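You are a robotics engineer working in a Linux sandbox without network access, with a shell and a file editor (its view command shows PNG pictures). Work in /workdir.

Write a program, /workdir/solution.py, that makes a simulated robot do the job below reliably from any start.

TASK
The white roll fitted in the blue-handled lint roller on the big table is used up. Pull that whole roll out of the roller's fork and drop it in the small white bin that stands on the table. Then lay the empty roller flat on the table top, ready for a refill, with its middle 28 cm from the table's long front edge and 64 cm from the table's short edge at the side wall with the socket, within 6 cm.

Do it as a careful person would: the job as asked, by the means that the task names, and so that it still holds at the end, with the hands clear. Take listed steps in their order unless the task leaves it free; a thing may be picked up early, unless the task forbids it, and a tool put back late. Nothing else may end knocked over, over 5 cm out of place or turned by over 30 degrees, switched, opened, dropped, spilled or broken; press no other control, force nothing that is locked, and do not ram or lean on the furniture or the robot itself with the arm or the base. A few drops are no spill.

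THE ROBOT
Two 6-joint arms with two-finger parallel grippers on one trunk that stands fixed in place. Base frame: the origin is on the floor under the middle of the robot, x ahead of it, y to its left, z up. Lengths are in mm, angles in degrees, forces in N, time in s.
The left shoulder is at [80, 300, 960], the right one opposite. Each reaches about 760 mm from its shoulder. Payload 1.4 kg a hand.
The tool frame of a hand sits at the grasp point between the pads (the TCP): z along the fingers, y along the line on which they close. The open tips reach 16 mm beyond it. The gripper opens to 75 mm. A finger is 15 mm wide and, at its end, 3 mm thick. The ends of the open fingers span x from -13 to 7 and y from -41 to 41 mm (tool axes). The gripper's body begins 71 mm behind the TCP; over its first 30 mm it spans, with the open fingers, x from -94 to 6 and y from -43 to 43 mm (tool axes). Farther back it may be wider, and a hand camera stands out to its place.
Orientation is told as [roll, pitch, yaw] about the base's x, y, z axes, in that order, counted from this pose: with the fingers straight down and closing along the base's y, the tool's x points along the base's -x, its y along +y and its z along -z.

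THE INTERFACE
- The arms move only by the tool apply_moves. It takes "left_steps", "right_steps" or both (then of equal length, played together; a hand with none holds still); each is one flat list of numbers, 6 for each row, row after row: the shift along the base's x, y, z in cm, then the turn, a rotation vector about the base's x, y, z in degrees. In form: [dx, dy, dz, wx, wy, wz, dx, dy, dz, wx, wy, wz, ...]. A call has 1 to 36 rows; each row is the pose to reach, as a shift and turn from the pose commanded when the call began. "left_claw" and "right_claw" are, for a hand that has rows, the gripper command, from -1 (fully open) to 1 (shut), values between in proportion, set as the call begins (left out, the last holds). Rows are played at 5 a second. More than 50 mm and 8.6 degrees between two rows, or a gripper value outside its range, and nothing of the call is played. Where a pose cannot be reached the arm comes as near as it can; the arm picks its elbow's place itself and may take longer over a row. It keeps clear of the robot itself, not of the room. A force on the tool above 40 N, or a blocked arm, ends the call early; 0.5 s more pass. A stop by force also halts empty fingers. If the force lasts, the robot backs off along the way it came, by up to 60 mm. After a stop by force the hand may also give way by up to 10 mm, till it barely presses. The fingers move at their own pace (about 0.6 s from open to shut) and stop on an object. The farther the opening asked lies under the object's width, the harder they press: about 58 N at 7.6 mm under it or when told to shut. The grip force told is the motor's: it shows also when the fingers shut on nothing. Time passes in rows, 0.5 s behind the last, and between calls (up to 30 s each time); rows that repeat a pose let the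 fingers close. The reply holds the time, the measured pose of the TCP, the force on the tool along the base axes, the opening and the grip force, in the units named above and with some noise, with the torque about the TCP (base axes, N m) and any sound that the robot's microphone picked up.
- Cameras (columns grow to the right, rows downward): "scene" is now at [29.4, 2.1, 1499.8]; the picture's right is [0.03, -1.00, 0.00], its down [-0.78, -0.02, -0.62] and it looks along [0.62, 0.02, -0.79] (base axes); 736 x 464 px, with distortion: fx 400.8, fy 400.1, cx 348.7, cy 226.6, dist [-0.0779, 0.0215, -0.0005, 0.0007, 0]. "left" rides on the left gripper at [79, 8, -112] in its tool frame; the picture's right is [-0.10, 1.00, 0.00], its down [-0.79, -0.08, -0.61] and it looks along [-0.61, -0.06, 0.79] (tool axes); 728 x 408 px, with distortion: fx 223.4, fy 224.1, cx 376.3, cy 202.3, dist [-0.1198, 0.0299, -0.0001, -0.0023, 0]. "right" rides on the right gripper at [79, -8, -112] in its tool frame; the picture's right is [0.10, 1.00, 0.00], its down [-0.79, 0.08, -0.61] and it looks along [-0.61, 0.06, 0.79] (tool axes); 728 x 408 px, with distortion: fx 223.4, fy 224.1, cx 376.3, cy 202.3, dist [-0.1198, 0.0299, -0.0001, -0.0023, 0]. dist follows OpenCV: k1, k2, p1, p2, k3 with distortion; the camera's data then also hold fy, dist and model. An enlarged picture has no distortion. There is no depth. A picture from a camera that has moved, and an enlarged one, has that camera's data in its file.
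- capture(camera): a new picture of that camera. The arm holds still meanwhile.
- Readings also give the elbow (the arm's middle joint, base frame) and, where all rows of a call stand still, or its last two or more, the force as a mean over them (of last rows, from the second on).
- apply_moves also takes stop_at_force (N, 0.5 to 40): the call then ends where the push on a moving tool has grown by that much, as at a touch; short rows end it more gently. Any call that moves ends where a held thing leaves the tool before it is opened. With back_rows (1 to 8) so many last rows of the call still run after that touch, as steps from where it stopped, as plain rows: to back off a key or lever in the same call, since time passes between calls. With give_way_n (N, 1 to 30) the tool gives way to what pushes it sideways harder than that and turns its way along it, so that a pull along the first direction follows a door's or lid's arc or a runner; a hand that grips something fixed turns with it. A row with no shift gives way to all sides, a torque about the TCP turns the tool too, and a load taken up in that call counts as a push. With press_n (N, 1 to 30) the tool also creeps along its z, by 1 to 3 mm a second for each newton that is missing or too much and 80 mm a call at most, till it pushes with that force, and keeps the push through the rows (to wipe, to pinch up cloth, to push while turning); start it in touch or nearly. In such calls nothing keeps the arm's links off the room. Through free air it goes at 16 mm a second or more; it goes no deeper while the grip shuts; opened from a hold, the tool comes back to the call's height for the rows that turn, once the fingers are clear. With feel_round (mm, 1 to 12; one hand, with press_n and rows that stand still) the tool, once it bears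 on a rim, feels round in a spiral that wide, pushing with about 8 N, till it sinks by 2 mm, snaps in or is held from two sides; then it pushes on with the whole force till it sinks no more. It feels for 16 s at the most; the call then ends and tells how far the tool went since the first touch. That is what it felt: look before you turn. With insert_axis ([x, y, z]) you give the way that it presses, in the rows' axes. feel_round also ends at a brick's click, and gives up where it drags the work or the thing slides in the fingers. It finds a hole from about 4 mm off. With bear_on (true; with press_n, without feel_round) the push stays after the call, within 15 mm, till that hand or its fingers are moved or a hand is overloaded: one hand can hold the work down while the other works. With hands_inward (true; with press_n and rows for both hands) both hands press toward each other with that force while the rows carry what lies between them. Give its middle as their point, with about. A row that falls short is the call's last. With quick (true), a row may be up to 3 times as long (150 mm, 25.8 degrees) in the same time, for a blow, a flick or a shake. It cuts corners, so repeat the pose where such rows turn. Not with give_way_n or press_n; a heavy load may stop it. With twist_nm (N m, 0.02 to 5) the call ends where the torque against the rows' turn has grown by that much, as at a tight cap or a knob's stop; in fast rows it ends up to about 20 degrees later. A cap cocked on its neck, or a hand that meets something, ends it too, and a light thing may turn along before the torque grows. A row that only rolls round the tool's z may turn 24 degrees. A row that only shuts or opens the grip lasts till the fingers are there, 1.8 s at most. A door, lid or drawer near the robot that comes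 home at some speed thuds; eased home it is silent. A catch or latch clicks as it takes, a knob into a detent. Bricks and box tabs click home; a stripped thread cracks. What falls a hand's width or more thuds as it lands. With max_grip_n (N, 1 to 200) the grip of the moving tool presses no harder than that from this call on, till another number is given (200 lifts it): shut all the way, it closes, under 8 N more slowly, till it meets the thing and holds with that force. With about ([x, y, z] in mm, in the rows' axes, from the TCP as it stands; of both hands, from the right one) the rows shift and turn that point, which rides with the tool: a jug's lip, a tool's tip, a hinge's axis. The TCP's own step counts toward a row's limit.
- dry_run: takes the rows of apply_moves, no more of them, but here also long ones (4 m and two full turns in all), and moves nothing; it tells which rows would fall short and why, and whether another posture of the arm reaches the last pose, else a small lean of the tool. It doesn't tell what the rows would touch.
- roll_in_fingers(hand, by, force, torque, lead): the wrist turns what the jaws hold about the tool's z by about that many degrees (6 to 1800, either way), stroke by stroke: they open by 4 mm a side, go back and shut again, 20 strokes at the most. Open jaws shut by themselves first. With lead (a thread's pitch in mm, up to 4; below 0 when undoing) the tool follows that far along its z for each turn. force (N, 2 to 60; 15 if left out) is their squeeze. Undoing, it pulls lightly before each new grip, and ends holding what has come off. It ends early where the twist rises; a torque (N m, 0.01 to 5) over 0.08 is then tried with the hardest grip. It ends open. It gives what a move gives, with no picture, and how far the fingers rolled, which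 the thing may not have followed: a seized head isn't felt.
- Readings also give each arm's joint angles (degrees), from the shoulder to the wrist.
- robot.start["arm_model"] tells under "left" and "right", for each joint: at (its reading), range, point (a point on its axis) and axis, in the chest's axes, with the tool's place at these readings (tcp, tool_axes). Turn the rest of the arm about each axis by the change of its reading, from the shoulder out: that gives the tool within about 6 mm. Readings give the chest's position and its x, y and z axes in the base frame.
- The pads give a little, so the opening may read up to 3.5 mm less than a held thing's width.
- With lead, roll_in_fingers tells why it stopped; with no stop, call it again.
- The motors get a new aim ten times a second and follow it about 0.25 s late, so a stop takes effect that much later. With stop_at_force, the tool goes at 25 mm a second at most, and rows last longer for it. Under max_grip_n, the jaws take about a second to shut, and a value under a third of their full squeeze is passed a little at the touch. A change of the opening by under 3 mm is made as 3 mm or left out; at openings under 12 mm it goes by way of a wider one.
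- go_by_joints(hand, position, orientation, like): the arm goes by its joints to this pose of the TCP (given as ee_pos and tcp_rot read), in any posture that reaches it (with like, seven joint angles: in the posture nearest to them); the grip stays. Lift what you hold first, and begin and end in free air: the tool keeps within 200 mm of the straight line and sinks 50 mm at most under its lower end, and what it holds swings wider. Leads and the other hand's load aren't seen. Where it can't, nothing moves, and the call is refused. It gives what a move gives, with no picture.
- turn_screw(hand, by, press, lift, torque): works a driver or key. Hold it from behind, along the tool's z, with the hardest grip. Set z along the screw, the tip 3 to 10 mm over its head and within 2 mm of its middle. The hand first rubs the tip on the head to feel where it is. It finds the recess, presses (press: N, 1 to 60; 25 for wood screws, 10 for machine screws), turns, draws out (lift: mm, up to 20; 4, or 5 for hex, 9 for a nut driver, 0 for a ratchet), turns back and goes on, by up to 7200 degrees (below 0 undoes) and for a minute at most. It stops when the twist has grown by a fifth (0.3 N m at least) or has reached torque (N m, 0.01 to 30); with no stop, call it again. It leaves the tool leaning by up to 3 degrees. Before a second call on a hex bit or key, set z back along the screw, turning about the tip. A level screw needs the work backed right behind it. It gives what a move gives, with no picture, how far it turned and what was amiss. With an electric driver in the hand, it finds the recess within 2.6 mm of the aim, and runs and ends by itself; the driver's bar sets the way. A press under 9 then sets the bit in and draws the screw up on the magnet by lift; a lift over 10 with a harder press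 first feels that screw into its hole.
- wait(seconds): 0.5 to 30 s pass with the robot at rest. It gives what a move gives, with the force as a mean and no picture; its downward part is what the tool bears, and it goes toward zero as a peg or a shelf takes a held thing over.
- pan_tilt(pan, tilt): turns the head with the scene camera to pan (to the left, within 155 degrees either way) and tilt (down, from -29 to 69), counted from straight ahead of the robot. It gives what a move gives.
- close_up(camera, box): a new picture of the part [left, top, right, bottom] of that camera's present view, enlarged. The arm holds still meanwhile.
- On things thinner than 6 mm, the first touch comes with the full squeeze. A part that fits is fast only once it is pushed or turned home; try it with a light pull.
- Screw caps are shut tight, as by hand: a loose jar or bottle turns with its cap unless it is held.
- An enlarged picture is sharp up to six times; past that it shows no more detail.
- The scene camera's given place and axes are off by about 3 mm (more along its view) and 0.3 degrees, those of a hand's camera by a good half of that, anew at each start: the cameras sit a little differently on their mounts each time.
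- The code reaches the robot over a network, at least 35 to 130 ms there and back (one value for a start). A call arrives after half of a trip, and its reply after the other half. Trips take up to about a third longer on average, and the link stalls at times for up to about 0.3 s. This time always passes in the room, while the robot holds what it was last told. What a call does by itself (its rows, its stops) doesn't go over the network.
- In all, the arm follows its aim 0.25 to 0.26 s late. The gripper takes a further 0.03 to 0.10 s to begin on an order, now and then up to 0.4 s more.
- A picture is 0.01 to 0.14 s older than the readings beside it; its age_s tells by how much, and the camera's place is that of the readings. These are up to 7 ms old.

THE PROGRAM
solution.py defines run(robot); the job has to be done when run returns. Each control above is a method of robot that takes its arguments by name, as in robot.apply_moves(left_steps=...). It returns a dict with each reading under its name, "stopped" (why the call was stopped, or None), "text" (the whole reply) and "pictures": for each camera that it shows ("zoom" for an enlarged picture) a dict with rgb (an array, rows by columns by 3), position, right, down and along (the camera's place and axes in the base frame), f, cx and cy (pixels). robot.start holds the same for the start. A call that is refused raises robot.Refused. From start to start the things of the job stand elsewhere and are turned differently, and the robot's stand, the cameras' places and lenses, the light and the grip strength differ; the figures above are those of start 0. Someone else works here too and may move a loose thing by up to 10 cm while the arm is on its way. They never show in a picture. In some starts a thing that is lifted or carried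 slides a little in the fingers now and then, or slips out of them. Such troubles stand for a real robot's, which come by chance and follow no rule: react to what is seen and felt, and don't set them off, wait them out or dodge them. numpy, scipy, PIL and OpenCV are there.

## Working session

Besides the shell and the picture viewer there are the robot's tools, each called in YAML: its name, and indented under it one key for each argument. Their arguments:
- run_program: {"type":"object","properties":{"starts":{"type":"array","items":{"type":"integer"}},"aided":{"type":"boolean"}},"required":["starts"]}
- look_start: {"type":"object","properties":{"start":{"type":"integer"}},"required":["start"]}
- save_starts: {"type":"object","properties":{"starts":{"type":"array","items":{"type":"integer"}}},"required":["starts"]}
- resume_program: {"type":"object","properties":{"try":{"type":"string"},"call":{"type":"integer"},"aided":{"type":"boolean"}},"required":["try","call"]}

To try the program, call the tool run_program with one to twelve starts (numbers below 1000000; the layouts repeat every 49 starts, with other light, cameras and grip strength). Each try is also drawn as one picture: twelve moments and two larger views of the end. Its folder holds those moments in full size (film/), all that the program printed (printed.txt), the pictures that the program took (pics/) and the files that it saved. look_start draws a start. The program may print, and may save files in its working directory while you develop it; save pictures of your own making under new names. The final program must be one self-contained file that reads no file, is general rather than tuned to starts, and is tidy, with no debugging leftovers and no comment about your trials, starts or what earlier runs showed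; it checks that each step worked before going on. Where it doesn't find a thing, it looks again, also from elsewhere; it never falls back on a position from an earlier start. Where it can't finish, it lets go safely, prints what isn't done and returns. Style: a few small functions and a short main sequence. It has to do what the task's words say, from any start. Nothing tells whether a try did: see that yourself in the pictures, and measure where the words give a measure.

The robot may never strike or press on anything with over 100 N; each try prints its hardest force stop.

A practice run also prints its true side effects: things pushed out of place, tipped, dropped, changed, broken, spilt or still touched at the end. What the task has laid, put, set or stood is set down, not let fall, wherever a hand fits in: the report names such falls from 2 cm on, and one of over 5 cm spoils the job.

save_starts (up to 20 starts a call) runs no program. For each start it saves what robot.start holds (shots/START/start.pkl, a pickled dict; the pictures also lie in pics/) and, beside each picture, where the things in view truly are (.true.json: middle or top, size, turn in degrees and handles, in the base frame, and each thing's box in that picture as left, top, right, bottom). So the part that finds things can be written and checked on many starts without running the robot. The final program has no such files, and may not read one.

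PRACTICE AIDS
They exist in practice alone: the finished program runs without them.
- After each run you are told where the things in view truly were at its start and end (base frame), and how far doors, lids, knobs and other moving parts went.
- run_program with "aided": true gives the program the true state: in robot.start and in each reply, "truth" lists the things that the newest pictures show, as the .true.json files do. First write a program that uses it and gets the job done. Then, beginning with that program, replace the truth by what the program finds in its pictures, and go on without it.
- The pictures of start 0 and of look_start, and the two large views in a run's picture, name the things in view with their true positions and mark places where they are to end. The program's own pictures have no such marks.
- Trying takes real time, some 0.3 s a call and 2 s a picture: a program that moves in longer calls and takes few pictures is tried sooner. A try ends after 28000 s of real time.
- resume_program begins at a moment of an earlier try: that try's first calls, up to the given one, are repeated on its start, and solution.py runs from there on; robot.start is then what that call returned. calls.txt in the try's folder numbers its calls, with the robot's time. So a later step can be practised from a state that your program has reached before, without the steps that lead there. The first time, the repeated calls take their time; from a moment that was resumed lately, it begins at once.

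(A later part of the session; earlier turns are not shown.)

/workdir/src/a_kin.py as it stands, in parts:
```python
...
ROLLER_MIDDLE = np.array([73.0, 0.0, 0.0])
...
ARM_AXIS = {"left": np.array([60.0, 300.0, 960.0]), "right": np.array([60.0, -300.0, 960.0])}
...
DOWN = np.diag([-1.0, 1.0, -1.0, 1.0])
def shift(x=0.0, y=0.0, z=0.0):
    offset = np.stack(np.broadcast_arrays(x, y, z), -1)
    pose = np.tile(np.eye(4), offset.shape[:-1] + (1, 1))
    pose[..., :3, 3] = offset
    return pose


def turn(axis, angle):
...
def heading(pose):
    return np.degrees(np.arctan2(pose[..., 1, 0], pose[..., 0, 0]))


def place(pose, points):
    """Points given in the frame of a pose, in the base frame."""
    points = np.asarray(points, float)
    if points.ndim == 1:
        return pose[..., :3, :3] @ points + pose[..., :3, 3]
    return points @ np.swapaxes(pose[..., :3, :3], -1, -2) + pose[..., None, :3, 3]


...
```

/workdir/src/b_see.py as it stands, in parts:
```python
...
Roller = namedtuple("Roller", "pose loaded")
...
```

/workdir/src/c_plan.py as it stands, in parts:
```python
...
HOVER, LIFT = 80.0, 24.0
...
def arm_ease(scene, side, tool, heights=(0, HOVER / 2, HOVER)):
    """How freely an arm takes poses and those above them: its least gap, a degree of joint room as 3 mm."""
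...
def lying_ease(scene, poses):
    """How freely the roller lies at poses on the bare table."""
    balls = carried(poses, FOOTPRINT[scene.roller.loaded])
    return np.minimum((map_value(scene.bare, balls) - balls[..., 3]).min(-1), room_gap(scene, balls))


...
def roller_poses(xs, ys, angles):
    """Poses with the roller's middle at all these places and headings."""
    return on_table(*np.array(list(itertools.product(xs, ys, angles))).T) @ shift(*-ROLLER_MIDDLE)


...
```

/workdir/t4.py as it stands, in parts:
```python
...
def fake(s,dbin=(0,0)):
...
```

```bash
cd /workdir && cat src/d_act.py && cat src/z_debug.py && cat t4.py && cat lg.sh
```

```text
# ---------------------------------------------------------------- moving

class Rig:
    """The robot with its last readings and the poses last commanded, from which a move's rows count."""

    def __init__(self, robot):
        self.robot, self.state = robot, robot.start
        self.aim = {side: self.pose(side) for side in ARM_AXIS}

    def pose(self, side):
        roll, pitch, yaw = self.state[side + "_tcp_rot"]
        return shift(*self.state[side + "_ee_pos"]) @ turn("z", yaw) @ turn("y", pitch) @ turn("x", roll) @ DOWN

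    def height(self, side):
        return self.state[side + "_ee_pos"][2]

    def gap(self, side):
        return self.state[side + "_finger_gap"]

    def joints(self, side):
        return joints_for(side, self.pose(side))

    def follow(self, side, poses, step=45.0, **options):
        """Command the hand through poses, in rows of at most so many mm."""
        rows = [self.aim[side]]
        for pose in poses:
            start, change = rows[-1], difference(rows[-1], pose)
            count = int(max(np.linalg.norm(change[:3]) / step, np.linalg.norm(change[3:]) / 7.0)) + 1
            rows += [moved(start, change * i / count) for i in range(1, count + 1)]
        for first in range(1, len(rows), 18):
            part = rows[first:first + 18]
            steps = np.array([difference(self.aim[side], pose) for pose in part]) * [0.1, 0.1, 0.1, 1, 1, 1]
            self.state = self.robot.apply_moves(**{side + "_steps": steps.ravel().tolist()}, **options)
            self.aim[side] = self.pose(side) if self.state["stopped"] else part[-1]
            if self.state["stopped"]:
                raise Trouble(f"the {side} arm was stopped: {self.state['stopped']}")

    def nudge(self, side, offset, step=25.0):
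        self.follow(side, [shift(*offset) @ self.aim[side]], step)

    def reach(self, side, target, tolerance=2.0):
        """Bring the hand's reading to a pose in free air, making up for the arm's sag and friction."""
        last = np.inf
        for _ in range(4):
            miss = difference(self.pose(side), target)
            size = np.linalg.norm(miss)
            if size < tolerance:
                return
            if size > max(13, 0.75 * last):
                raise Trouble(f"the {side} hand does not get to its pose")
            self.follow(side, [moved(self.aim[side], miss * (1.0 if size > 12 else 0.8))], 25)
            last = size

    def open_to(self, side, opening):
        self.follow(side, [self.aim[side]] * 5, **{side + "_claw": 1 - opening / 37.5})

    def picture(self, camera):
        return self.robot.capture(camera=camera)["pictures"][camera]

    def close_up(self, picture, point, size):
        """An enlarged picture of the scene camera's view, so many mm to each side of a point."""
        rows, columns = picture["rgb"].shape[:2]
        half = size * picture["f"] / np.linalg.norm(point - picture["position"]) * np.array([columns / rows, 1])
        centre = np.clip(pixels(picture, point), half, [columns, rows] - half)
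        box = [int(value) for value in (*(centre - half), *(centre + half))]
        return self.robot.close_up(camera="scene", box=box)["pictures"]["zoom"]


def travel(rig, scene, side, joints, load=HELD_ROLL_BALLS[:0]):
    other = "left" if side == "right" else "right"
    path = plan_travel(scene, side, rig.joints(side), joints, arm_balls(other, rig.joints(other)), load)
    rig.follow(side, tool_pose(side, path[1:]))


def park(rig, scene, side):
    if np.abs(rig.joints(side) - PARK[side]).max() > 10:
        travel(rig, scene, side, PARK[side])


def touch_down(rig, side, expected, way=UP):
    """Lower the hand till it stops following, and take the push off again; gives its height over the expected."""
    heights = [rig.height(side)]
    while len(heights) < 3 or heights[-3] - heights[-1] > 2.8 or (heights[-1] > expected + 12 and len(heights) < 6):
        if heights[-1] < expected - 25:
            raise Trouble("the table is not felt")
        rig.nudge(side, -4 * way)
        heights.append(rig.height(side))
    rig.nudge(side, 10 * way)
    return heights[-1] - expected


# ---------------------------------------------------------------- looking round

HEAD_POSES = [(-8, 53), (-22, 46), (6, 60), (-14, 64), (14, 48)]


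def look(rig, last):
    """Take in the table with the arms out of the way, from more head poses where something is missing."""
    for side in ARM_AXIS:
        park(rig, last, side)
    goal, bin_at, roller = last.goal if last else None, None, None
    for pan, tilt in HEAD_POSES:
        rig.state = rig.robot.pan_tilt(pan=pan, tilt=tilt)
        picture = rig.picture("scene")
        wood = wood_colour(picture, WORK_CENTRE, 170)
        if goal is None and (corner := find_corner(picture, wood)) is not None:
            goal = place(corner, (-FROM_SIDE, FROM_FRONT, 0))[:2]
        if bin_at is None:
            bin_at = find_bin(picture, wood)
        if roller is None and (rough := spot_roller(picture, wood)) is not None:
            near = rig.close_up(picture, place(rough, ROLLER_MIDDLE), 130)
            loaded = holds_roll(near, wood_colour(near, place(rough, ROLLER_MIDDLE), 110), rough)
            pose = fit_roller(near, rough, loaded, np.array([20, 20, 0.01, 0.01, 0.01, 10]))
            roller = None if pose is None else Roller(pose, loaded)
        missing = [name for name, found in (("table's corner", goal), ("bin", bin_at), ("roller", roller)) if found is None]
        if not missing:
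            return Scene(roller, bin_at, goal, *map_table(picture, wood, roller, bin_at))
    raise Trouble("not found: " + ", ".join(missing))


# ---------------------------------------------------------------- the steps

def approach(rig, scene, side, grasp, opening, way):
    """Lower the open hand to the table at a grasp, steering by its camera; way leads up in the roller's frame."""
    roller = scene.roller.pose
    rig.open_to(side, opening)
    travel(rig, scene, side, joints_for(side, roller @ shift(*HOVER * way) @ grasp))
    for doubt, height in ((14, 45), (4, 16)):
        roller = sight_roller(rig.picture(side), roller, scene.roller.loaded, doubt)
        if roller is None or np.any(np.abs(difference(scene.roller.pose, roller)) > [38, 38, 38, 15, 15, 15]):
            raise Trouble("the roller is not where it was seen")
        rig.reach(side, roller @ shift(*height * way) @ grasp)
    if touch_down(rig, side, (roller @ grasp)[2, 3], roller[:3, :3] @ way) > 15:
        raise Trouble("the fingers do not get down to the table")


def grip(rig, side, widths, what):
    rig.open_to(side, 0)
    if not widths[0] < rig.gap(side) < widths[1]:
        raise Trouble(f"the {what} is not between the fingers")


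def let_go(rig, side, way=UP):
    rig.open_to(side, min(max(rig.gap(side) + 15, 36), 75))
    rig.nudge(side, HOVER * way)


def carry(rig, scene, plan):
    """Lift the roller by a finger's width, move it along the planned path and set it down."""
    side = plan.side
    approach(rig, scene, side, plan.grasp, 40, UP)
    grip(rig, side, HANDLE_WIDTHS, "handle")
    start = rig.pose(side)
    path = shift(*(start - plan.path[0] @ plan.grasp)[:3, 3]) @ plan.path
    poses = path @ np.linalg.inv(path[0]) @ start
    rig.follow(side, shift(z=LIFT + 6) @ poses, 20)
    rig.reach(side, shift(z=18) @ poses[-1], 4)
    if rig.gap(side) < HANDLE_WIDTHS[0]:
        raise Trouble("the roller has slipped out")
    touch_down(rig, side, start[2, 3])
    let_go(rig, side)


def pull_roll(rig, scene):
    """Hold the handle down with one hand and pull the roll straight up out of its clips with the other."""
    approach(rig, scene, HOLDER, HOLD_GRASP, 40, UP)
    grip(rig, HOLDER, HANDLE_WIDTHS, "handle")
    rig.follow(HOLDER, [pushing(HOLDER, rig.pose(HOLDER), -10)], 8)
    approach(rig, scene, PULLER, PULL_GRASP, 53, PULL_WAY)
    grip(rig, PULLER, ROLL_WIDTHS, "roll")
    held, gripped = rig.pose(HOLDER), rig.pose(PULLER)
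    for force in range(4, 27, 2):
        rig.follow(HOLDER, [pushing(HOLDER, held, -min(12 + 1.4 * force, 30))], 8)
        rig.follow(PULLER, [pushing(PULLER, gripped, force)], 8)
        if rig.height(PULLER) > gripped[2, 3] + 25:
            break
    else:
        raise Trouble("the roll does not come out")
    rig.follow(PULLER, [shift(*scene.roller.pose[:3, :3] @ [-55, 0, 70]) @ gripped], 20)
    rig.follow(HOLDER, [rig.pose(HOLDER)], 10)
    let_go(rig, HOLDER)
    park(rig, scene, HOLDER)


def bin_roll(rig, scene, side):
    """Hold the roll end first into the bin's mouth and let it drop."""
    for aside in ((0, 0, 0), (0, 0, 0), (0, -70, 30), (0, 0, 0), (-70, 0, 30), (0, 0, 0)):
        poses = plan_drop(scene, side)
        if poses is None:
            raise Trouble("the bin is out of reach")
        travel(rig, scene, side, joints_for(side, shift(*aside) @ poses[0]), HELD_ROLL_BALLS)
        if rig.gap(side) < ROLL_WIDTHS[0]:
            raise Trouble("the roll has slipped out")
        picture = rig.picture("scene")
        seen = find_bin(picture, wood_colour(picture, WORK_CENTRE, 170), scene.bin)
        if seen is not None and np.linalg.norm(seen - scene.bin) < 8:
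            break
        scene = scene if seen is None else scene._replace(bin=seen)
    else:
        raise Trouble("the bin is not where it was seen")
    rig.reach(side, poses[1], 4)
    rig.reach(side, poses[2], 4)
    rig.picture("scene")
    let_go(rig, side)


def run(robot):
    rig, scene = Rig(robot), None
    for _ in range(6):
        scene = look(rig, scene)
        rig.close_up(rig.picture("scene"), np.array([*scene.bin, TABLE_Z + 100]), 80)
        if scene.roller.loaded and pull_ease(scene, scene.roller.pose) < 20:
            carry(rig, scene, plan_to_work_place(scene))
        elif scene.roller.loaded:
            pull_roll(rig, scene)
            bin_roll(rig, scene, PULLER)
        elif np.linalg.norm(place(scene.roller.pose, ROLLER_MIDDLE)[:2] - scene.goal) > 25:
            carry(rig, scene, plan_to_goal(scene))
        else:
            return


# ---- practice-only logging
import time as _time, traceback as _tb
np.set_printoptions(precision=1, suppress=True, linewidth=220)
_N = [0]
_LOG = open("log.txt", "w")
def _log(*a):
    print(*a, file=_LOG, flush=True)
def _pz(p):
    return None if p is None else np.concatenate([p[:3, 3], Rotation.from_matrix(p[:3, :3]).as_euler("xyz", degrees=True)])
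def _fmt(v):
    if isinstance(v, Scene): return "Scene(rol %s loaded %s mid %s bin %s goal %s)" % (_pz(v.roller.pose), v.roller.loaded, place(v.roller.pose, ROLLER_MIDDLE)[:2], v.bin, v.goal)
    if isinstance(v, Carry): return "Carry(%s grasp %s to mid %s hd %.0f n %d)" % (v.side, _pz(v.grasp), place(v.path[-1], ROLLER_MIDDLE)[:2], heading(v.path[-1]), len(v.path))
    if isinstance(v, np.ndarray) and v.shape == (4, 4): return str(_pz(v))
    if isinstance(v, (float, np.floating)): return "%.1f" % v
    if isinstance(v, tuple): return "(" + ", ".join(_fmt(x) for x in v) + ")"
    return str(v)[:200]
def _wrap(name, enter=False):
    if name not in globals(): return
    f = globals()[name]
    def g(*a, **k):
        if enter: _log(">>", name, [x for x in a if isinstance(x, str)])
        t = _time.process_time()
        try:
            r = f(*a, **k)
        except Exception as e:
            _log("!!", name, repr(e)); raise
        _log("<<", name, _fmt(r), "%.1fs" % (_time.process_time() - t))
        return r
    globals()[name] = g
for _n in "look approach grip_handle carry pull_roll bin_roll let_go recover fetch_roll".split(): _wrap(_n, True)
for _n in "touch_down sight_roller find_corner find_bin spot_roller holds_roll plan_to_work_place plan_to_goal plan_drop find_roll roll_in_bin sight_roll sight_bin".split(): _wrap(_n)
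class _Spy:
    def __init__(s, robot): s.r = robot; s.start = robot.start; s.Refused = robot.Refused; s.rig = None
    def __getattr__(s, name):
        f = getattr(s.r, name)
        def g(**k):
            _N[0] += 1
            r = f(**k)
            extra = [l for l in r["text"].split("\n") if not l.startswith(("left_", "right_", "chest", "head", "time", "left j", "right j", "stops so")) and l.strip()]
            if name == "apply_moves":
                for side in ("left", "right"):
                    if side + "_steps" in k:
                        st = np.array(k[side + "_steps"]).reshape(-1, 6)
                        _log("  #%d %.1f" % (_N[0], r["time"]), side[0], len(st), st[-1] * [10, 10, 10, 1, 1, 1], "->", np.array(r[side + "_ee_pos"]), np.array(r[side + "_tcp_rot"]), "F", np.array(r[side + "_contact_force"]), "gap", r[side + "_finger_gap"], r["stopped"] or "", extra or "")
            else:
                _log("  #%d %.1f" % (_N[0], r.get("time", -1)), name, k)
                tt = [(t["name"].split()[-1], t.get("centre"), t.get("yaw"), t.get("tilt")) for t in r.get("truth", []) if t["name"] in ("blue lint roller", "table bin") or "fitted" in t["name"]]
                if tt: _log("      T", *tt)
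            return r
        return g
_run = run
def run(robot):
    try:
        _run(_Spy(robot))
    except Exception:
        _log(_tb.format_exc()); print(_tb.format_exc()[-400:])
import sys,time
from util import truth
exec(''.join(open(f'src/{n}.py').read() for n in ('a_kin','b_see','c_plan')))
np.set_printoptions(precision=0,suppress=True,linewidth=200)
def fake(s,dbin=(0,0)):
    th=truth(s); tc=np.array(th['clothes care table']['top'][:2]); d=np.array(th['blue roller drum']['centre']); h=np.array(th['blue lint roller']['centre'])-d
    R=on_table(d[0],d[1],np.degrees(np.arctan2(h[1],h[0]))); b=np.array(th['table bin']['centre'][:2])+dbin
    def poly(P):
        m=np.zeros(GRID.shape[:2],np.uint8); cv2.fillPoly(m,[np.rint((np.array(P,float)-[547,371]+tc-GRID[0,0])/CELL).astype(np.int32)[:,::-1].copy()],1); return m>0
    raised=poly([[673,305],[620,266],[682,175],[745,215]])|poly([[851,322],[756,381],[726,336],[821,277]])
    cov=raised|poly([[6,684],[358,331],[430,400],[500,560],[774,558],[538,1016]])|poly([[690,0],[800,-110],[1130,200],[1000,330]])|((GRID-tc)@[.7071,.7071]<-485)
    eye=np.array([20,0,735.]); hidden=np.zeros_like(cov)
    for height in np.linspace(0,120,9):
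        sc=eye[2]/(eye[2]-height); hidden|=np.linalg.norm(GRID-eye[:2]-(b-eye[:2])*sc,axis=-1)<bin_radius(height)*sc
    return Scene(Roller(R,True),b,tc+[-24,-271.5],distance_to(cov|hidden),distance_to(raised))
def gname(g):
    for i,G in enumerate(FRAME_GRASPS):
        if np.allclose(G,g): return i
def desc(sc,c):
    if c is None: return 'NONE'
    e,_=carry_path(sc,c.side,c.grasp,c.path[-1]); T=c.path[-1]
    return '%s g%d to %s %4.0f ease st %.0f way %.0f end %.0f lie %.0f'%(c.side[0],gname(c.grasp),place(T,ROLLER_MIDDLE)[:2],heading(T),arm_ease(sc,c.side,sc.roller.pose@c.grasp),e,arm_ease(sc,c.side,T@c.grasp),lying_ease(sc,T))
if __name__=='__main__':
  for s in (map(int,sys.argv[1:]) if len(sys.argv)>1 else range(49)):
    sc=fake(s); t0=time.time(); pe=pull_ease(sc,sc.roller.pose); out='%2d pe %4.0f '%(s,pe); W=sc.roller.pose
    if pe<20:
        c=plan_to_work_place(sc); out+=desc(sc,c)
        if c is None: print(out); continue
        W=c.path[-1]; out+=' pe %.0f'%pull_ease(sc,W)
    t1=time.time()
    sc=sc._replace(roller=Roller(W,False)); c=plan_to_goal(sc); out+=' | '+desc(sc,c)
    if c: out+=' off %.0f'%np.linalg.norm(place(c.path[-1],ROLLER_MIDDLE)[:2]-sc.goal)
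    d=plan_drop(sc,"right")[2]; q=joints_for('right',d)
    print(out,'| drop %.0f %.0f %.0f'%(np.degrees(np.arccos(-d[2,2])),joint_room(q),arm_ease(sc,'right',d,[0])),'%.1f %.1f'%(t1-t0,time.time()-t1))
#!/bin/bash
# brief log of a run: lg.sh NNN
f=$(ls -d /workdir/runs/$1_*)/log.txt
grep -E "^(<<|!!|>> (carry|pull|bin|fetch|withdraw))|heard|stopped|short|Trace|Error" $f | grep -vE "let_go|spot_roller|holds_roll|find_corner|<< (approach|carry|pull_roll|bin_roll)|plan_drop" | sed 's/ [0-9.]*s$//' | cut -c1-${2:-170}
```

```bash
cd /workdir && ls runs | tail -12 && ls runs/017_start0 runs/017_start0/pics | head -80 && cat ov.py util.py mos.py
```

```text
008_start30
009_start7
010_start7
011_start0
012_start0
013_start16
014_start16
015_start0
016_start0
017_start0
017_start16
017_start3
runs/017_start0:
calls.txt
film
film.png
log.txt
pics
printed.txt
solution.py

runs/017_start0/pics:
000_left.json
000_left.png
000_right.json
000_right.png
000_scene.json
000_scene.png
005_scene.json
005_scene.png
006_zoom.json
006_zoom.png
007_scene.json
007_scene.png
008_zoom.json
008_zoom.png
012_left.json
012_left.png
016_left.json
016_left.png
045_scene.json
045_scene.png
046_zoom.json
046_zoom.png
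047_scene.json
047_scene.png
048_zoom.json
048_zoom.png
055_left.json
055_left.png
058_left.json
058_left.png
076_right.json
076_right.png
081_right.json
081_right.png
116_scene.json
116_scene.png
120_scene.json
120_scene.png
126_scene.json
126_scene.png
127_zoom.json
127_zoom.png
128_scene.json
128_scene.png
129_zoom.json
129_zoom.png
134_left.json
134_left.png
137_left.json
137_left.png
166_scene.json
166_scene.png
167_zoom.json
167_zoom.png
168_scene.json
168_scene.png
169_zoom.json
169_zoom.png
import sys
from util import load
exec(''.join(open(f'src/{n}.py').read() for n in ('a_kin','b_see','c_plan')))
from mos import mosaic
np.set_printoptions(precision=1,suppress=True,linewidth=200)
def P(v):
    p=shift(*v[:3]); p[:3,:3]=Rotation.from_euler('xyz',v[3:],degrees=True).as_matrix(); return p
def pz(p): return None if p is None else np.concatenate([p[:3,3],Rotation.from_matrix(p[:3,:3]).as_euler('xyz',degrees=True)])
def draw(p,pose,loaded=True,S=2,box=None,g=0.6):
    im=(255*(p['rgb'][:,:,::-1]/255.)**g).astype(np.uint8); im=cv2.resize(im,None,fx=S,fy=S,interpolation=cv2.INTER_CUBIC)
    if pose is not None:
        for u in pixels(p,place(pose,frame_line(loaded))): cv2.circle(im,tuple(np.rint((u+.5)*S-.5).astype(int)),2,(0,255,255),-1)
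        if loaded:
            for y in (-50,50):
                a=np.radians(np.arange(0,360,15)); 
                for u in pixels(p,place(pose,np.stack([19*np.cos(a),0*a+y,19+19*np.sin(a)],1))): cv2.circle(im,tuple(np.rint((u+.5)*S-.5).astype(int)),1,(0,0,255),-1)
    if box: im=im[box[1]*S:box[3]*S,box[0]*S:box[2]*S]
    return im
import json,cv2,numpy as np,glob,pickle
def load(path):
    p=json.load(open(path.replace('.png','.json')))
    for k in ('position','right','down','along','dist'):
        if k in p: p[k]=np.array(p[k],float)
    p['rgb']=cv2.imread(path)[:,:,::-1].copy()
    return p
def proj(p,P):
    d=np.asarray(P,float)-p['position']
    z=d@p['along']; x,y=d@p['right']/z,d@p['down']/z
    k=p.get('dist',np.zeros(5)); r=x*x+y*y
    s=1+k[0]*r+k[1]*r*r+k[4]*r**3
    xd=x*s+2*k[2]*x*y+k[3]*(r+2*x*x); yd=y*s+k[2]*(r+2*y*y)+2*k[3]*x*y
    return np.stack([p['cx']+p['f']*xd,p['cy']+p.get('fy',p['f'])*yd],-1)
def rect(p,o,ex,ey,xr,yr,s):
    xs=np.arange(xr[0],xr[1],1/s); ys=np.arange(yr[1],yr[0],-1/s)
    X,Y=np.meshgrid(xs,ys)
    uv=proj(p,np.array(o)+X[...,None]*np.array(ex)+Y[...,None]*np.array(ey)).astype(np.float32)
    return cv2.remap(p['rgb'],uv[...,0],uv[...,1],cv2.INTER_LINEAR)
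def grid(im,xr,yr,s,step=10):
    im=np.ascontiguousarray(im)
    for x in range(int(np.ceil(xr[0]/step))*step,xr[1],step):
        c=int((x-xr[0])*s); ov=im.copy(); cv2.line(ov,(c,0),(c,im.shape[0]),(255,255,0),1); im=cv2.addWeighted(ov,.3,im,.7,0); cv2.putText(im,str(x),(c+1,12),0,.35,(255,255,0))
    for y in range(int(np.ceil(yr[0]/step))*step,yr[1],step):
        r=int((yr[1]-y)*s); ov=im.copy(); cv2.line(ov,(0,r),(im.shape[1],r),(255,255,0),1); im=cv2.addWeighted(ov,.3,im,.7,0); cv2.putText(im,str(y),(1,r-1),0,.35,(255,255,0))
    return im
def truth(s):
    th={}
    for c in ['left','right','scene']:
        for t in json.load(open(f'/workdir/shots/{s}/pics/000_{c}.true.json'))['things']: th[t['name']]=t
    return th
import sys,cv2,numpy as np
def mosaic(paths,out,cols=3,scale=1.0,gamma=1.0,labels=None):
    ims=[]
    for i,p in enumerate(paths):
        im=cv2.imread(p) if isinstance(p,str) else p
        if gamma!=1: im=(255*(im/255.)**gamma).astype(np.uint8)
        im=cv2.resize(im,None,fx=scale,fy=scale,interpolation=cv2.INTER_AREA if scale<1 else cv2.INTER_CUBIC)
        im=np.ascontiguousarray(im)
        lab=labels[i] if labels else (p[-34:] if isinstance(p,str) else str(i))
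        cv2.putText(im,lab,(4,14),0,0.45,(0,255,255),1)
        ims.append(im)
    h=max(i.shape[0] for i in ims);w=max(i.shape[1] for i in ims)
    rows=(len(ims)+cols-1)//cols
    M=np.zeros((rows*h,cols*w,3),np.uint8)
    for k,im in enumerate(ims):
        M[k//cols*h:k//cols*h+im.shape[0],k%cols*w:k%cols*w+im.shape[1]]=im
    cv2.imwrite(out,M)
if __name__=='__main__':
    mosaic(sys.argv[5:],sys.argv[1],int(sys.argv[2]),float(sys.argv[3]),float(sys.argv[4]))
```

```bash
cd /workdir && time python3 t4.py 2>&1 | cut -c1-220
```

```text
 0 pe -165 l g3 to [445. 165.]   70 ease st 62 way 63 end 63 lie 141 pe 42 | l g0 to [523. 100.]   60 ease st 91 way 65 end 32 lie 98 off 0 | drop 75 31 22 0.2 0.3
 1 pe  -54 l g0 to [355. 195.]  100 ease st 81 way 79 end 97 lie 59 pe 50 | l g1 to [523. 100.]   80 ease st 83 way 48 end 57 lie 34 off 0 | drop 75 16 22 0.1 0.3
 2 pe   15 l g0 to [475. 120.]   70 ease st 53 way 84 end 68 lie 117 pe 41 | l g1 to [559.  64.]  100 ease st 64 way 73 end 53 lie 73 off 0 | drop 75 22 22 0.2 0.4
 3 pe  -61 l g2 to [310. 165.]   70 ease st 108 way 77 end 84 lie 57 pe 56 | l g0 to [488.  64.]   70 ease st 96 way 68 end 35 lie 76 off 0 | drop 75 32 22 0.2 0.4
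 4 pe  -57 l g1 to [445.  75.]  100 ease st 113 way 90 end 154 lie 70 pe 41 | l g5 to [649. -34.]  140 ease st 147 way 57 end 21 lie 58 off 18 | drop 75 26 22 0.2 0.3
 5 pe  -22 l g0 to [325. 105.]   70 ease st 44 way 44 end 112 lie 59 pe 59 | l g1 to [559.  -8.]  120 ease st 111 way 31 end 36 lie 31 off 0 | drop 75 39 22 0.2 0.4
 6 pe  -95 l g3 to [445. 150.]   70 ease st 158 way 57 end 57 lie 51 pe 52 | l g5 to [594.  28.]  100 ease st 29 way 29 end 29 lie 60 off 0 | drop 75 35 22 0.2 0.4
 7 pe   69  | l g1 to [559.  -8.]  120 ease st 147 way 69 end 36 lie 95 off 0 | drop 75 27 22 0.0 0.3
 8 pe  -11 l g0 to [355. 105.]   70 ease st 55 way 55 end 106 lie 45 pe 60 | l g1 to [559.  -7.]  120 ease st 104 way 65 end 36 lie 95 off 0 | drop 75 50 22 0.2 0.4
 9 pe  -25 l g0 to [385. 120.]  110 ease st 76 way 106 end 92 lie 103 pe 41 | l g0 to [523. 100.]   60 ease st 92 way 65 end 32 lie 100 off 0 | drop 75 19 22 0.2 0.4
10 pe  -48 l g0 to [310.  30.]  140 ease st 73 way 10 end 89 lie 69 pe 40 | l g0 to [488.  64.]   70 ease st 89 way 68 end 35 lie 108 off 0 | drop 75 19 22 0.4 0.6
11 pe  -30 l g0 to [340. 120.]  120 ease st 94 way 100 end 103 lie 80 pe 45 | l g1 to [559.  64.]  120 ease st 67 way 72 end 103 lie 87 off 0 | drop 75 44 22 0.2 0.3
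12 pe -129 l g2 to [370.  90.]   70 ease st 38 way 60 end 60 lie 102 pe 62 | l g1 to [523.  28.]   80 ease st 107 way 69 end 31 lie 115 off 0 | drop 75 28 22 0.2 0.4
13 pe   61  | l g1 to [559.  -8.]  120 ease st 109 way 64 end 36 lie 65 off 0 | drop 75 16 22 0.0 0.4
14 pe   19 l g0 to [325. 150.]  110 ease st 114 way 91 end 113 lie 73 pe 41 | l g0 to [488.  64.]   70 ease st 113 way 42 end 35 lie 62 off 0 | drop 75 15 22 0.2 0.3
15 pe  -94 r g1 to [295.  45.]  140 ease st 107 way 42 end 42 lie 70 pe 46 | l g1 to [559.  -8.]  140 ease st 70 way 75 end 65 lie 96 off 0 | drop 75 26 22 0.2 0.5
16 pe  -63 l g0 to [340. 165.]  110 ease st 72 way 61 end 112 lie 41 pe 50 | l g1 to [523.  28.]  110 ease st 64 way 53 end 84 lie 53 off 0 | drop 75 20 22 0.2 0.3
17 pe -118 l g2 to [370. 150.]   70 ease st 70 way 57 end 87 lie 51 pe 59 | l g1 to [594. 100.]  120 ease st 76 way 76 end 54 lie 81 off 0 | drop 75 52 22 0.2 0.4
18 pe -102 l g2 to [355. 165.]   70 ease st 97 way 48 end 92 lie 28 pe 43 | l g1 to [523.  28.]   80 ease st 70 way 48 end 31 lie 77 off 0 | drop 75 20 22 0.2 0.4
19 pe  -95 l g3 to [475. 165.]   70 ease st 118 way 69 end 69 lie 110 pe 42 | l g1 to [559.  64.]  100 ease st 56 way 56 end 53 lie 83 off 0 | drop 75 28 22 0.1 0.4
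20 pe   -9 l g0 to [400. 135.]   70 ease st 35 way 38 end 60 lie 79 pe 41 | l g0 to [491.  60.] -120 ease st 60 way 11 end 9 lie 36 off 45 | drop 75 44 22 0.2 0.1
21 pe  -28 l g0 to [295.  75.]  110 ease st 42 way 51 end 98 lie 59 pe 41 | NONE | drop 75 45 22 0.2 0.0
22 pe  -86 l g3 to [490. 150.]   70 ease st 97 way 66 end 56 lie 121 pe 41 | l g1 to [559.  64.]  100 ease st 52 way 53 end 53 lie 49 off 0 | drop 75 18 22 0.1 0.3
23 pe  -40 l g2 to [370. 105.]   70 ease st 73 way 67 end 67 lie 68 pe 49 | l g5 to [594.  28.]  170 ease st 59 way 32 end 47 lie 32 off 0 | drop 75 24 22 0.2 0.3
24 pe   72  | l g5 to [594.  28.]  100 ease st 157 way 65 end 29 lie 100 off 0 | drop 75 25 22 0.0 0.3
25 pe  -49 l g0 to [385.  15.]  120 ease st 46 way 57 end 55 lie 38 pe 46 | l g1 to [559.  64.]  120 ease st 142 way 58 end 103 lie 95 off 0 | drop 75 32 22 0.2 0.5
26 pe  -60 l g0 to [400.  90.]  110 ease st 36 way 69 end 79 lie 93 pe 42 | l g1 to [559.  64.]  110 ease st 127 way 107 end 83 lie 94 off 0 | drop 75 31 22 0.2 0.3
27 pe  -92 r g0 to [325.  75.]  130 ease st 73 way 57 end 57 lie 100 pe 43 | l g1 to [523.  28.]  130 ease st 71 way 76 end 128 lie 103 off 0 | drop 75 17 22 0.2 0.5
28 pe  -60 l g0 to [475. 165.]   70 ease st 49 way 49 end 79 lie 110 pe 42 | l g1 to [559.  64.]  100 ease st 56 way 56 end 53 lie 98 off 0 | drop 75 19 22 0.2 0.4
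29 pe  -26 l g0 to [280. 240.]   90 ease st 86 way 26 end 59 lie 60 pe 36 | l g1 to [531. 148.] -170 ease st 40 way 12 end 10 lie 7 off 49 | drop 75 30 22 0.2 0.0
30 pe  -65 r g0 to [430.   0.]  110 ease st 66 way 43 end 43 lie 101 pe 43 | l g1 to [559.  -8.]  120 ease st 173 way 69 end 36 lie 95 off 0 | drop 75 47 22 0.2 0.3
31 pe  -25 l g0 to [445. 165.]   80 ease st 81 way 48 end 88 lie 28 pe 43 | l g1 to [559.   0.]  180 ease st 93 way 27 end 27 lie 27 off 8 | drop 75 32 22 0.2 0.2
32 pe -170 l g2 to [385. 165.]   70 ease st 52 way 68 end 96 lie 48 pe 50 | l g1 to [523.  28.]   80 ease st 66 way 66 end 31 lie 81 off 0 | drop 75 25 22 0.2 0.4
33 pe  -75 l g0 to [325. 180.]  100 ease st 54 way 51 end 88 lie 31 pe 46 | l g0 to [491.  68.] -150 ease st 88 way 7 end 5 lie 16 off 51 | drop 75 32 22 0.2 0.0
34 pe -149 l g2 to [295. 180.]   70 ease st 101 way 46 end 71 lie 28 pe 43 | l g1 to [523.  28.]   80 ease st 72 way 44 end 31 lie 80 off 0 | drop 75 27 22 0.2 0.4
35 pe -160 l g3 to [415. 210.]   80 ease st 80 way 44 end 44 lie 27 pe 42 | l g1 to [559.  64.]  180 ease st 73 way 47 end 46 lie 37 off 0 | drop 75 24 22 0.1 0.2
36 pe   69  | l g1 to [559.  -8.]  120 ease st 147 way 69 end 36 lie 95 off 0 | drop 75 42 22 0.0 0.3
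37 pe -152 NONE
38 pe  -56 l g1 to [385. 120.]  110 ease st 45 way 77 end 107 lie 93 pe 41 | l g5 to [594.  28.]  110 ease st 72 way 76 end 95 lie 96 off 0 | drop 75 40 22 0.2 0.3
39 pe  -21 l g0 to [355. 120.]   70 ease st 44 way 44 end 109 lie 68 pe 60 | l g1 to [559.  64.]  100 ease st 96 way 83 end 53 lie 98 off 0 | drop 75 38 22 0.2 0.4
40 pe  -32 r g0 to [400. -30.]  120 ease st 70 way 77 end 77 lie 67 pe 42 | l g1 to [559.  -8.]  120 ease st 178 way 69 end 36 lie 95 off 0 | drop 75 46 22 0.2 0.4
41 pe -184 l g2 to [295. 195.]   70 ease st 60 way 45 end 68 lie 25 pe 40 | l g3 to [488.  72.]   10 ease st 34 way 28 end 26 lie 30 off 8 | drop 75 23 22 0.2 0.2
42 pe  -25 l g0 to [385. 240.]   80 ease st 67 way 32 end 110 lie 34 pe 40 | l g3 to [496.  80.]  -20 ease st 54 way 23 end 21 lie 20 off 18 | drop 75 16 22 0.1 0.1
43 pe  -25 l g0 to [325. 105.]  120 ease st 44 way 60 end 76 lie 105 pe 40 | NONE | drop 75 40 22 0.2 0.0
44 pe   35  | l g3 to [594. 100.]   20 ease st 66 way 43 end 50 lie 43 off 0 | drop 75 35 22 0.0 0.3
45 pe  -65 l g0 to [340. 120.]  120 ease st 62 way 62 end 103 lie 87 pe 45 | l g1 to [523.  28.]  120 ease st 67 way 72 end 124 lie 95 off 0 | drop 75 29 22 0.2 0.3
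46 pe -185 r g0 to [325.  75.]  130 ease st 47 way 35 end 57 lie 100 pe 43 | l g1 to [559.   0.]  180 ease st 71 way 28 end 27 lie 27 off 8 | drop 75 26 22 0.2 0.2
47 pe  -32 l g0 to [340. 165.]  110 ease st 95 way 101 end 86 lie 100 pe 50 | l g1 to [523. 100.]  100 ease st 64 way 35 end 66 lie 33 off 0 | drop 75 20 22 0.1 0.2
48 pe  -25 l g0 to [475. 135.]   80 ease st 60 way 54 end 67 lie 71 pe 41 | l g1 to [559.  -8.]  120 ease st 89 way 69 end 36 lie 77 off 0 | drop 75 32 22 0.2 0.3
real	0m26.870s
user	0m26.156s
sys	0m0.804s
```

```bash
cd /workdir && cat > t6.py <<'EOF'
from t4 import *
for s in range(49):
    sc=fake(s); print(s,'goal',sc.goal,'bin',sc.bin,'d',sc.bin-sc.goal,'%.0f'%np.linalg.norm(sc.bin-sc.goal),'roller mid',place(sc.roller.pose,ROLLER_MIDDLE)[:2],'%.0f'%heading(sc.roller.pose))
EOF
python3 t6.py
```

```text
0 goal [523. 100.] bin [ 547. -147.] d [  24. -246.] 248 roller mid [560. 170.] -30
1 goal [523. 100.] bin [417. -62.] d [-106. -162.] 193 roller mid [453. 177.] -131
2 goal [559.  64.] bin [ 511. -149.] d [ -48. -212.] 218 roller mid [493. 100.] 64
3 goal [488.  64.] bin [ 551. -153.] d [  63. -216.] 225 roller mid [347. 122.] 26
4 goal [665. -42.] bin [ 543. -219.] d [-122. -176.] 215 roller mid [552.  70.] -167
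5 goal [559.  -8.] bin [ 588. -178.] d [  29. -170.] 173 roller mid [367.  69.] 33
6 goal [594.  28.] bin [ 571. -170.] d [ -23. -198.] 200 roller mid [494. 106.] 17
7 goal [559.  -8.] bin [ 552. -263.] d [  -7. -256.] 256 roller mid [404.  78.] 97
8 goal [559.  -8.] bin [ 643. -254.] d [  84. -246.] 260 roller mid [381.  89.] 40
9 goal [523. 100.] bin [ 504. -166.] d [ -19. -266.] 266 roller mid [431. 148.] 130
10 goal [488.  64.] bin [ 516. -228.] d [  28. -292.] 293 roller mid [322. -69.] -136
11 goal [559.  64.] bin [ 600. -163.] d [  41. -226.] 230 roller mid [396. 182.] 167
12 goal [523.  28.] bin [ 559. -274.] d [  36. -302.] 305 roller mid [414.   8.] -13
13 goal [559.  -8.] bin [ 488. -211.] d [ -71. -204.] 216 roller mid [361.  33.] 62
14 goal [488.  64.] bin [ 472. -141.] d [ -16. -204.] 205 roller mid [304. 167.] 114
15 goal [559.  -8.] bin [ 553. -296.] d [  -6. -288.] 289 roller mid [446.  12.] -80
16 goal [523.  28.] bin [ 508. -170.] d [ -15. -198.] 199 roller mid [333.  43.] -122
17 goal [594. 100.] bin [ 637. -120.] d [  43. -220.] 224 roller mid [416.  82.] 1
18 goal [523.  28.] bin [ 509. -180.] d [ -14. -208.] 209 roller mid [383. 139.] 13
19 goal [559.  64.] bin [ 537. -158.] d [ -22. -222.] 223 roller mid [487.  63.] -70
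20 goal [523.  28.] bin [549. -28.] d [ 26. -56.] 62 roller mid [439. 114.] 74
21 goal [523.  28.] bin [539.  -3.] d [ 16. -32.] 35 roller mid [340.  75.] 149
22 goal [559.  64.] bin [ 481. -123.] d [ -78. -186.] 202 roller mid [538. 113.] 28
23 goal [594.  28.] bin [ 504. -115.] d [ -90. -144.] 169 roller mid [418.  65.] 29
24 goal [594.  28.] bin [ 544. -251.] d [ -50. -280.] 284 roller mid [438.  24.] 98
25 goal [559.  64.] bin [ 572. -245.] d [  13. -308.] 309 roller mid [368. -23.] 165
26 goal [559.  64.] bin [ 558. -192.] d [  -1. -256.] 256 roller mid [447.  11.] -142
27 goal [523.  28.] bin [ 493. -227.] d [ -30. -256.] 257 roller mid [383. -40.] -93
28 goal [559.  64.] bin [ 506. -179.] d [ -53. -242.] 248 roller mid [484.  73.] -101
29 goal [523. 100.] bin [442.  36.] d [-81. -64.] 103 roller mid [412. 273.] 140
30 goal [559.  -8.] bin [ 629. -275.] d [  70. -268.] 277 roller mid [420. -99.] -151
31 goal [559.  -8.] bin [ 548. -136.] d [ -11. -128.] 129 roller mid [461. 169.] 81
32 goal [523.  28.] bin [ 535. -189.] d [  12. -218.] 218 roller mid [434.  69.] -24
33 goal [523.  28.] bin [499. -34.] d [-24. -62.] 67 roller mid [303.  51.] -143
34 goal [523.  28.] bin [ 544. -190.] d [  21. -218.] 220 roller mid [345. 107.] -9
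35 goal [559.  64.] bin [494. -86.] d [ -65. -150.] 163 roller mid [590. 109.] -32
36 goal [559.  -8.] bin [ 611. -260.] d [  52. -252.] 258 roller mid [408.  88.] 97
37 goal [559.  -8.] bin [ 542. -250.] d [ -17. -242.] 243 roller mid [611.  50.] -9
38 goal [594.  28.] bin [ 603. -264.] d [   9. -292.] 293 roller mid [497.  65.] -126
39 goal [559.  64.] bin [ 591. -211.] d [  32. -274.] 276 roller mid [391.  96.] 38
40 goal [559.  -8.] bin [ 623. -238.] d [  64. -230.] 239 roller mid [426. -46.] 132
41 goal [488.  64.] bin [481. -68.] d [  -7. -132.] 132 roller mid [335. 107.] -18
42 goal [488.  64.] bin [419. -32.] d [-69. -96.] 118 roller mid [313. 165.] 156
43 goal [559.  -8.] bin [542. -47.] d [-17. -40.] 43 roller mid [359.  80.] 134
44 goal [594. 100.] bin [537. -79.] d [ -57. -178.] 187 roller mid [385. 118.] 58
45 goal [523.  28.] bin [ 561. -260.] d [  38. -288.] 291 roller mid [330.  10.] -123
46 goal [559.  -8.] bin [ 524. -136.] d [ -35. -128.] 133 roller mid [399.  54.] -36
47 goal [523. 100.] bin [467. -74.] d [ -56. -174.] 182 roller mid [405. 228.] 175
48 goal [559.  -8.] bin [ 571. -232.] d [  12. -224.] 225 roller mid [491. 178.] 98
```

```bash
cd /workdir && python3 mos.py v/a.png 2 1.0 0.8 shots/21/pics/000_scene.png shots/43/pics/000_scene.png shots/37/pics/000_scene.png shots/33/pics/000_scene.png shots/20/pics/000_scene.png shots/29/pics/000_scene.png
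```

```text
(no output)
```

View /workdir/v/a.png

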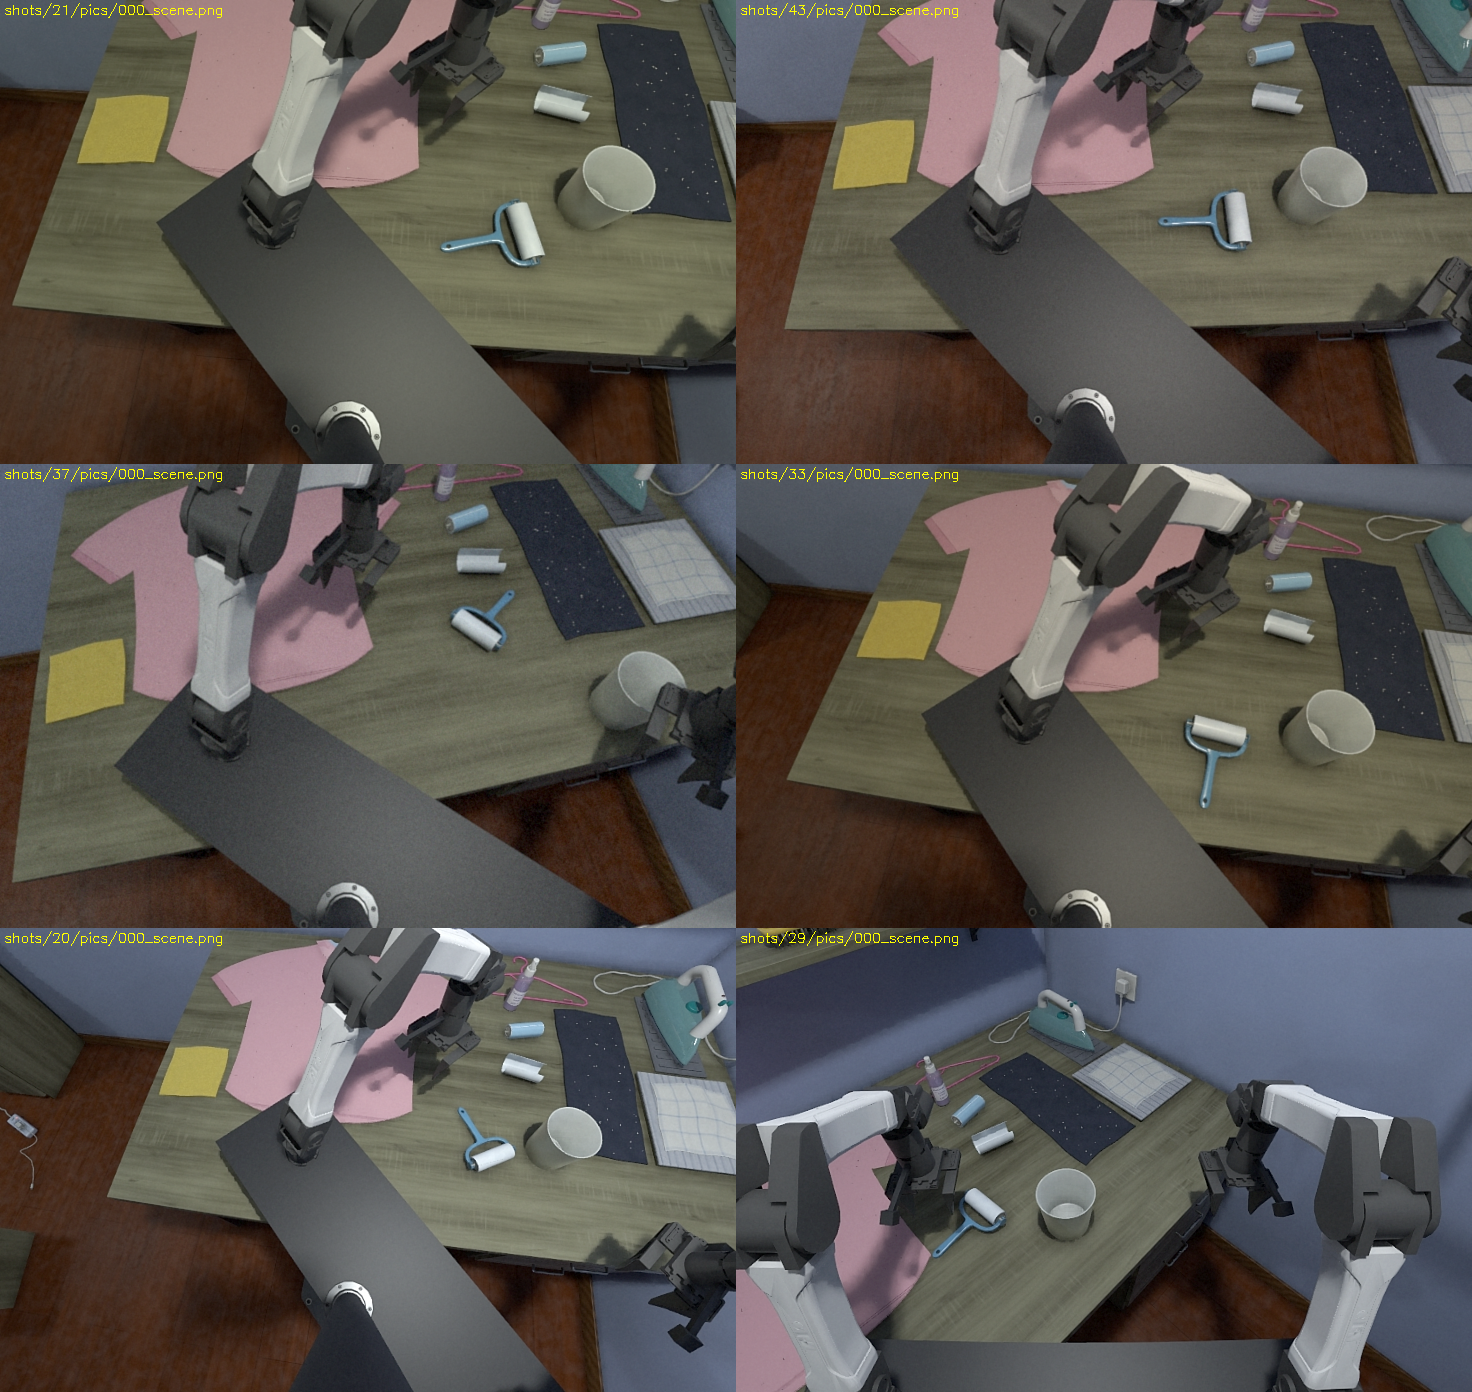

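```bash
cd /workdir && sed -i 's/distance_to(cov|hidden),distance_to(raised))/distance_to(cov),distance_to(raised))/' t4.py && cat > t7.py <<'EOF'
from t4 import *
def hg(x,cam,tilt,lean=0):
    return shift(x, 0, 7*abs(np.sin(np.radians(tilt)))+10*abs(np.sin(np.radians(lean)))) @ turn("x",lean) @ turn("z", cam) @ turn("y", -tilt) @ DOWN @ shift(z=-16)
G={}
for x in (68,95,125):
    for cam,tilt in ((180,0),(180,30),(180,45),(0,0),(0,30),(0,-30),(0,45),(180,-25)):
        for lean in (0,-18,18): G[x,cam,tilt,lean]=hg(x,cam,tilt,lean)
for s in (21,43,20,33,29):
    sc=fake(s); sc=sc._replace(roller=Roller(sc.roller.pose,False))
    steps=np.arange(-52,53,4)
    T=roller_poses(sc.goal[0]+steps,sc.goal[1]+steps,np.arange(0,360,6))
    off=np.linalg.norm(place(T,ROLLER_MIDDLE)[:,:2]-sc.goal,axis=1)
    le=lying_ease(sc,T); w=np.minimum(le,58-off); k=w>0; T,off,le,w=T[k],off[k],le[k],w[k]
    print('layout',s,len(T),'best lying',w.max())
    res=[]
    for side in ARM_AXIS:
        for key,g in G.items():
            e0=arm_ease(sc,side,T@g,[0,LIFT]); e=np.minimum(w,e0); i=np.argmax(e)
            res.append((e[i],side,key,off[i],heading(T[i]),le[i],e0[i],arm_ease(sc,side,T[i]@g)))
    res.sort(key=lambda r:-r[0])
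    for r in res[:6]+[r for r in res if r[2][3]==0][:6]: print('   %.0f %s %s off %.0f hd %.0f lie %.0f arm %.0f hover %.0f'%r)
EOF
python3 t7.py
```

```text
layout 21 2286 best lying 15.4794167490614
   12 left (68, 180, -25, 18) off 46 hd -132 lie 14 arm 12 hover 6
   12 left (125, 0, -30, 18) off 46 hd -126 lie 12 arm 12 hover 5
   11 left (68, 0, 45, -18) off 47 hd 0 lie 14 arm 13 hover 7
   11 right (68, 0, 45, -18) off 47 hd 0 lie 14 arm 13 hover 7
   11 left (68, 0, 45, 18) off 47 hd -120 lie 12 arm 13 hover 7
   11 left (125, 180, 45, 18) off 47 hd -138 lie 14 arm 13 hover 6
   11 left (125, 0, -30, 0) off 47 hd -138 lie 14 arm 11 hover 5
   10 left (68, 180, -25, 0) off 48 hd -114 lie 16 arm 10 hover 5
   10 right (68, 180, -25, 0) off 48 hd -18 lie 11 arm 10 hover -8
   6 left (95, 0, -30, 0) off 52 hd -150 lie 9 arm 6 hover -0
   4 left (125, 0, 0, 0) off 54 hd -138 lie 6 arm 4 hover 2
   4 right (68, 0, 45, 0) off 54 hd -18 lie 4 arm 4 hover 4
layout 43 3274 best lying 18.604568792815584
   15 left (68, 0, 45, -18) off 43 hd -54 lie 15 arm 17 hover 11
   14 left (125, 180, 45, 18) off 44 hd 180 lie 14 arm 16 hover 10
   14 right (125, 180, 45, 18) off 44 hd 180 lie 14 arm 16 hover 10
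   13 right (125, 0, -30, 0) off 43 hd 156 lie 14 arm 13 hover 7
   12 left (125, 180, 30, 18) off 46 hd 168 lie 12 arm 14 hover 16
   11 right (68, 180, -25, 0) off 47 hd -24 lie 19 arm 11 hover 2
   13 right (125, 0, -30, 0) off 43 hd 156 lie 14 arm 13 hover 7
   11 right (68, 180, -25, 0) off 47 hd -24 lie 19 arm 11 hover 2
   8 left (125, 0, -30, 0) off 48 hd -156 lie 10 arm 8 hover 2
   7 right (125, 180, 45, 0) off 50 hd 156 lie 9 arm 7 hover -25
   7 left (125, 180, 45, 0) off 50 hd 156 lie 9 arm 7 hover 7
   6 left (68, 0, 45, 0) off 51 hd -66 lie 6 arm 8 hover 8
layout 20 6574 best lying 27.64226801450219
   25 left (68, 180, -25, 18) off 32 hd -126 lie 26 arm 25 hover 19
   24 left (68, 0, 45, -18) off 33 hd -6 lie 26 arm 24 hover 18
   24 left (68, 0, 45, 18) off 34 hd -120 lie 25 arm 25 hover 19
   24 right (68, 0, 45, -18) off 34 hd 6 lie 27 arm 24 hover 18
   24 left (125, 0, -30, 18) off 34 hd -144 lie 24 arm 24 hover 18
   23 left (125, 180, 45, 18) off 34 hd -144 lie 24 arm 23 hover 17
   22 left (125, 0, -30, 0) off 36 hd -144 lie 22 arm 25 hover 19
   19 left (68, 180, -25, 0) off 37 hd -120 lie 27 arm 19 hover -25
   17 left (95, 0, -30, 0) off 41 hd -150 lie 19 arm 19 hover 15
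   16 left (95, 180, -25, 0) off 41 hd -120 lie 27 arm 16 hover 6
   15 left (68, 0, 45, 0) off 43 hd -108 lie 19 arm 16 hover 16
   15 left (125, 0, 0, 0) off 43 hd -144 lie 16 arm 16 hover 14
layout 33 7584 best lying 29.999999999999993
   27 left (68, 0, 45, -18) off 30 hd -48 lie 29 arm 27 hover 21
   25 left (68, 180, 0, 18) off 33 hd -168 lie 28 arm 25 hover -25
   25 left (125, 180, 45, 18) off 33 hd 174 lie 26 arm 26 hover 20
   25 right (125, 180, 45, 18) off 33 hd 174 lie 26 arm 26 hover 20
   23 left (125, 180, 30, 18) off 34 hd 168 lie 23 arm 24 hover 24
   22 left (68, 0, 30, -18) off 36 hd -54 lie 30 arm 22 hover 24
   22 right (125, 0, -30, 0) off 36 hd 156 lie 22 arm 23 hover 17
   21 right (68, 180, -25, 0) off 37 hd -24 lie 29 arm 21 hover -25
   18 left (68, 0, 45, 0) off 39 hd -66 lie 18 arm 20 hover 20
   17 left (125, 180, 45, 0) off 40 hd 168 lie 18 arm 17 hover 17
   17 right (125, 180, 45, 0) off 40 hd 168 lie 18 arm 17 hover 17
   15 right (95, 0, -30, 0) off 41 hd 162 lie 17 arm 15 hover 15
layout 29 18383 best lying 46.68629150101524
   44 left (68, 0, 45, -18) off 14 hd -78 lie 44 arm 46 hover 40
   40 left (125, 180, 45, 18) off 18 hd 144 lie 41 arm 42 hover 37
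   39 left (68, 0, 30, -18) off 18 hd -66 lie 43 arm 39 hover 33
   39 left (125, 180, 30, 18) off 18 hd 138 lie 42 arm 39 hover 37
   38 left (95, 0, 45, -18) off 20 hd -60 lie 42 arm 38 hover 34
   38 left (95, 180, 30, 18) off 20 hd 138 lie 39 arm 39 hover 35
   38 left (68, 180, -25, 0) off 20 hd -84 lie 42 arm 38 hover 38
   35 left (68, 0, 45, 0) off 23 hd -90 lie 39 arm 36 hover 36
   33 left (125, 180, 45, 0) off 23 hd 126 lie 33 arm 37 hover 37
   33 left (95, 180, -25, 0) off 25 hd -90 lie 46 arm 33 hover 33
   30 left (95, 180, 45, 0) off 27 hd 120 lie 30 arm 30 hover 30
   30 left (125, 180, 30, 0) off 27 hd 120 lie 30 arm 31 hover 31
```

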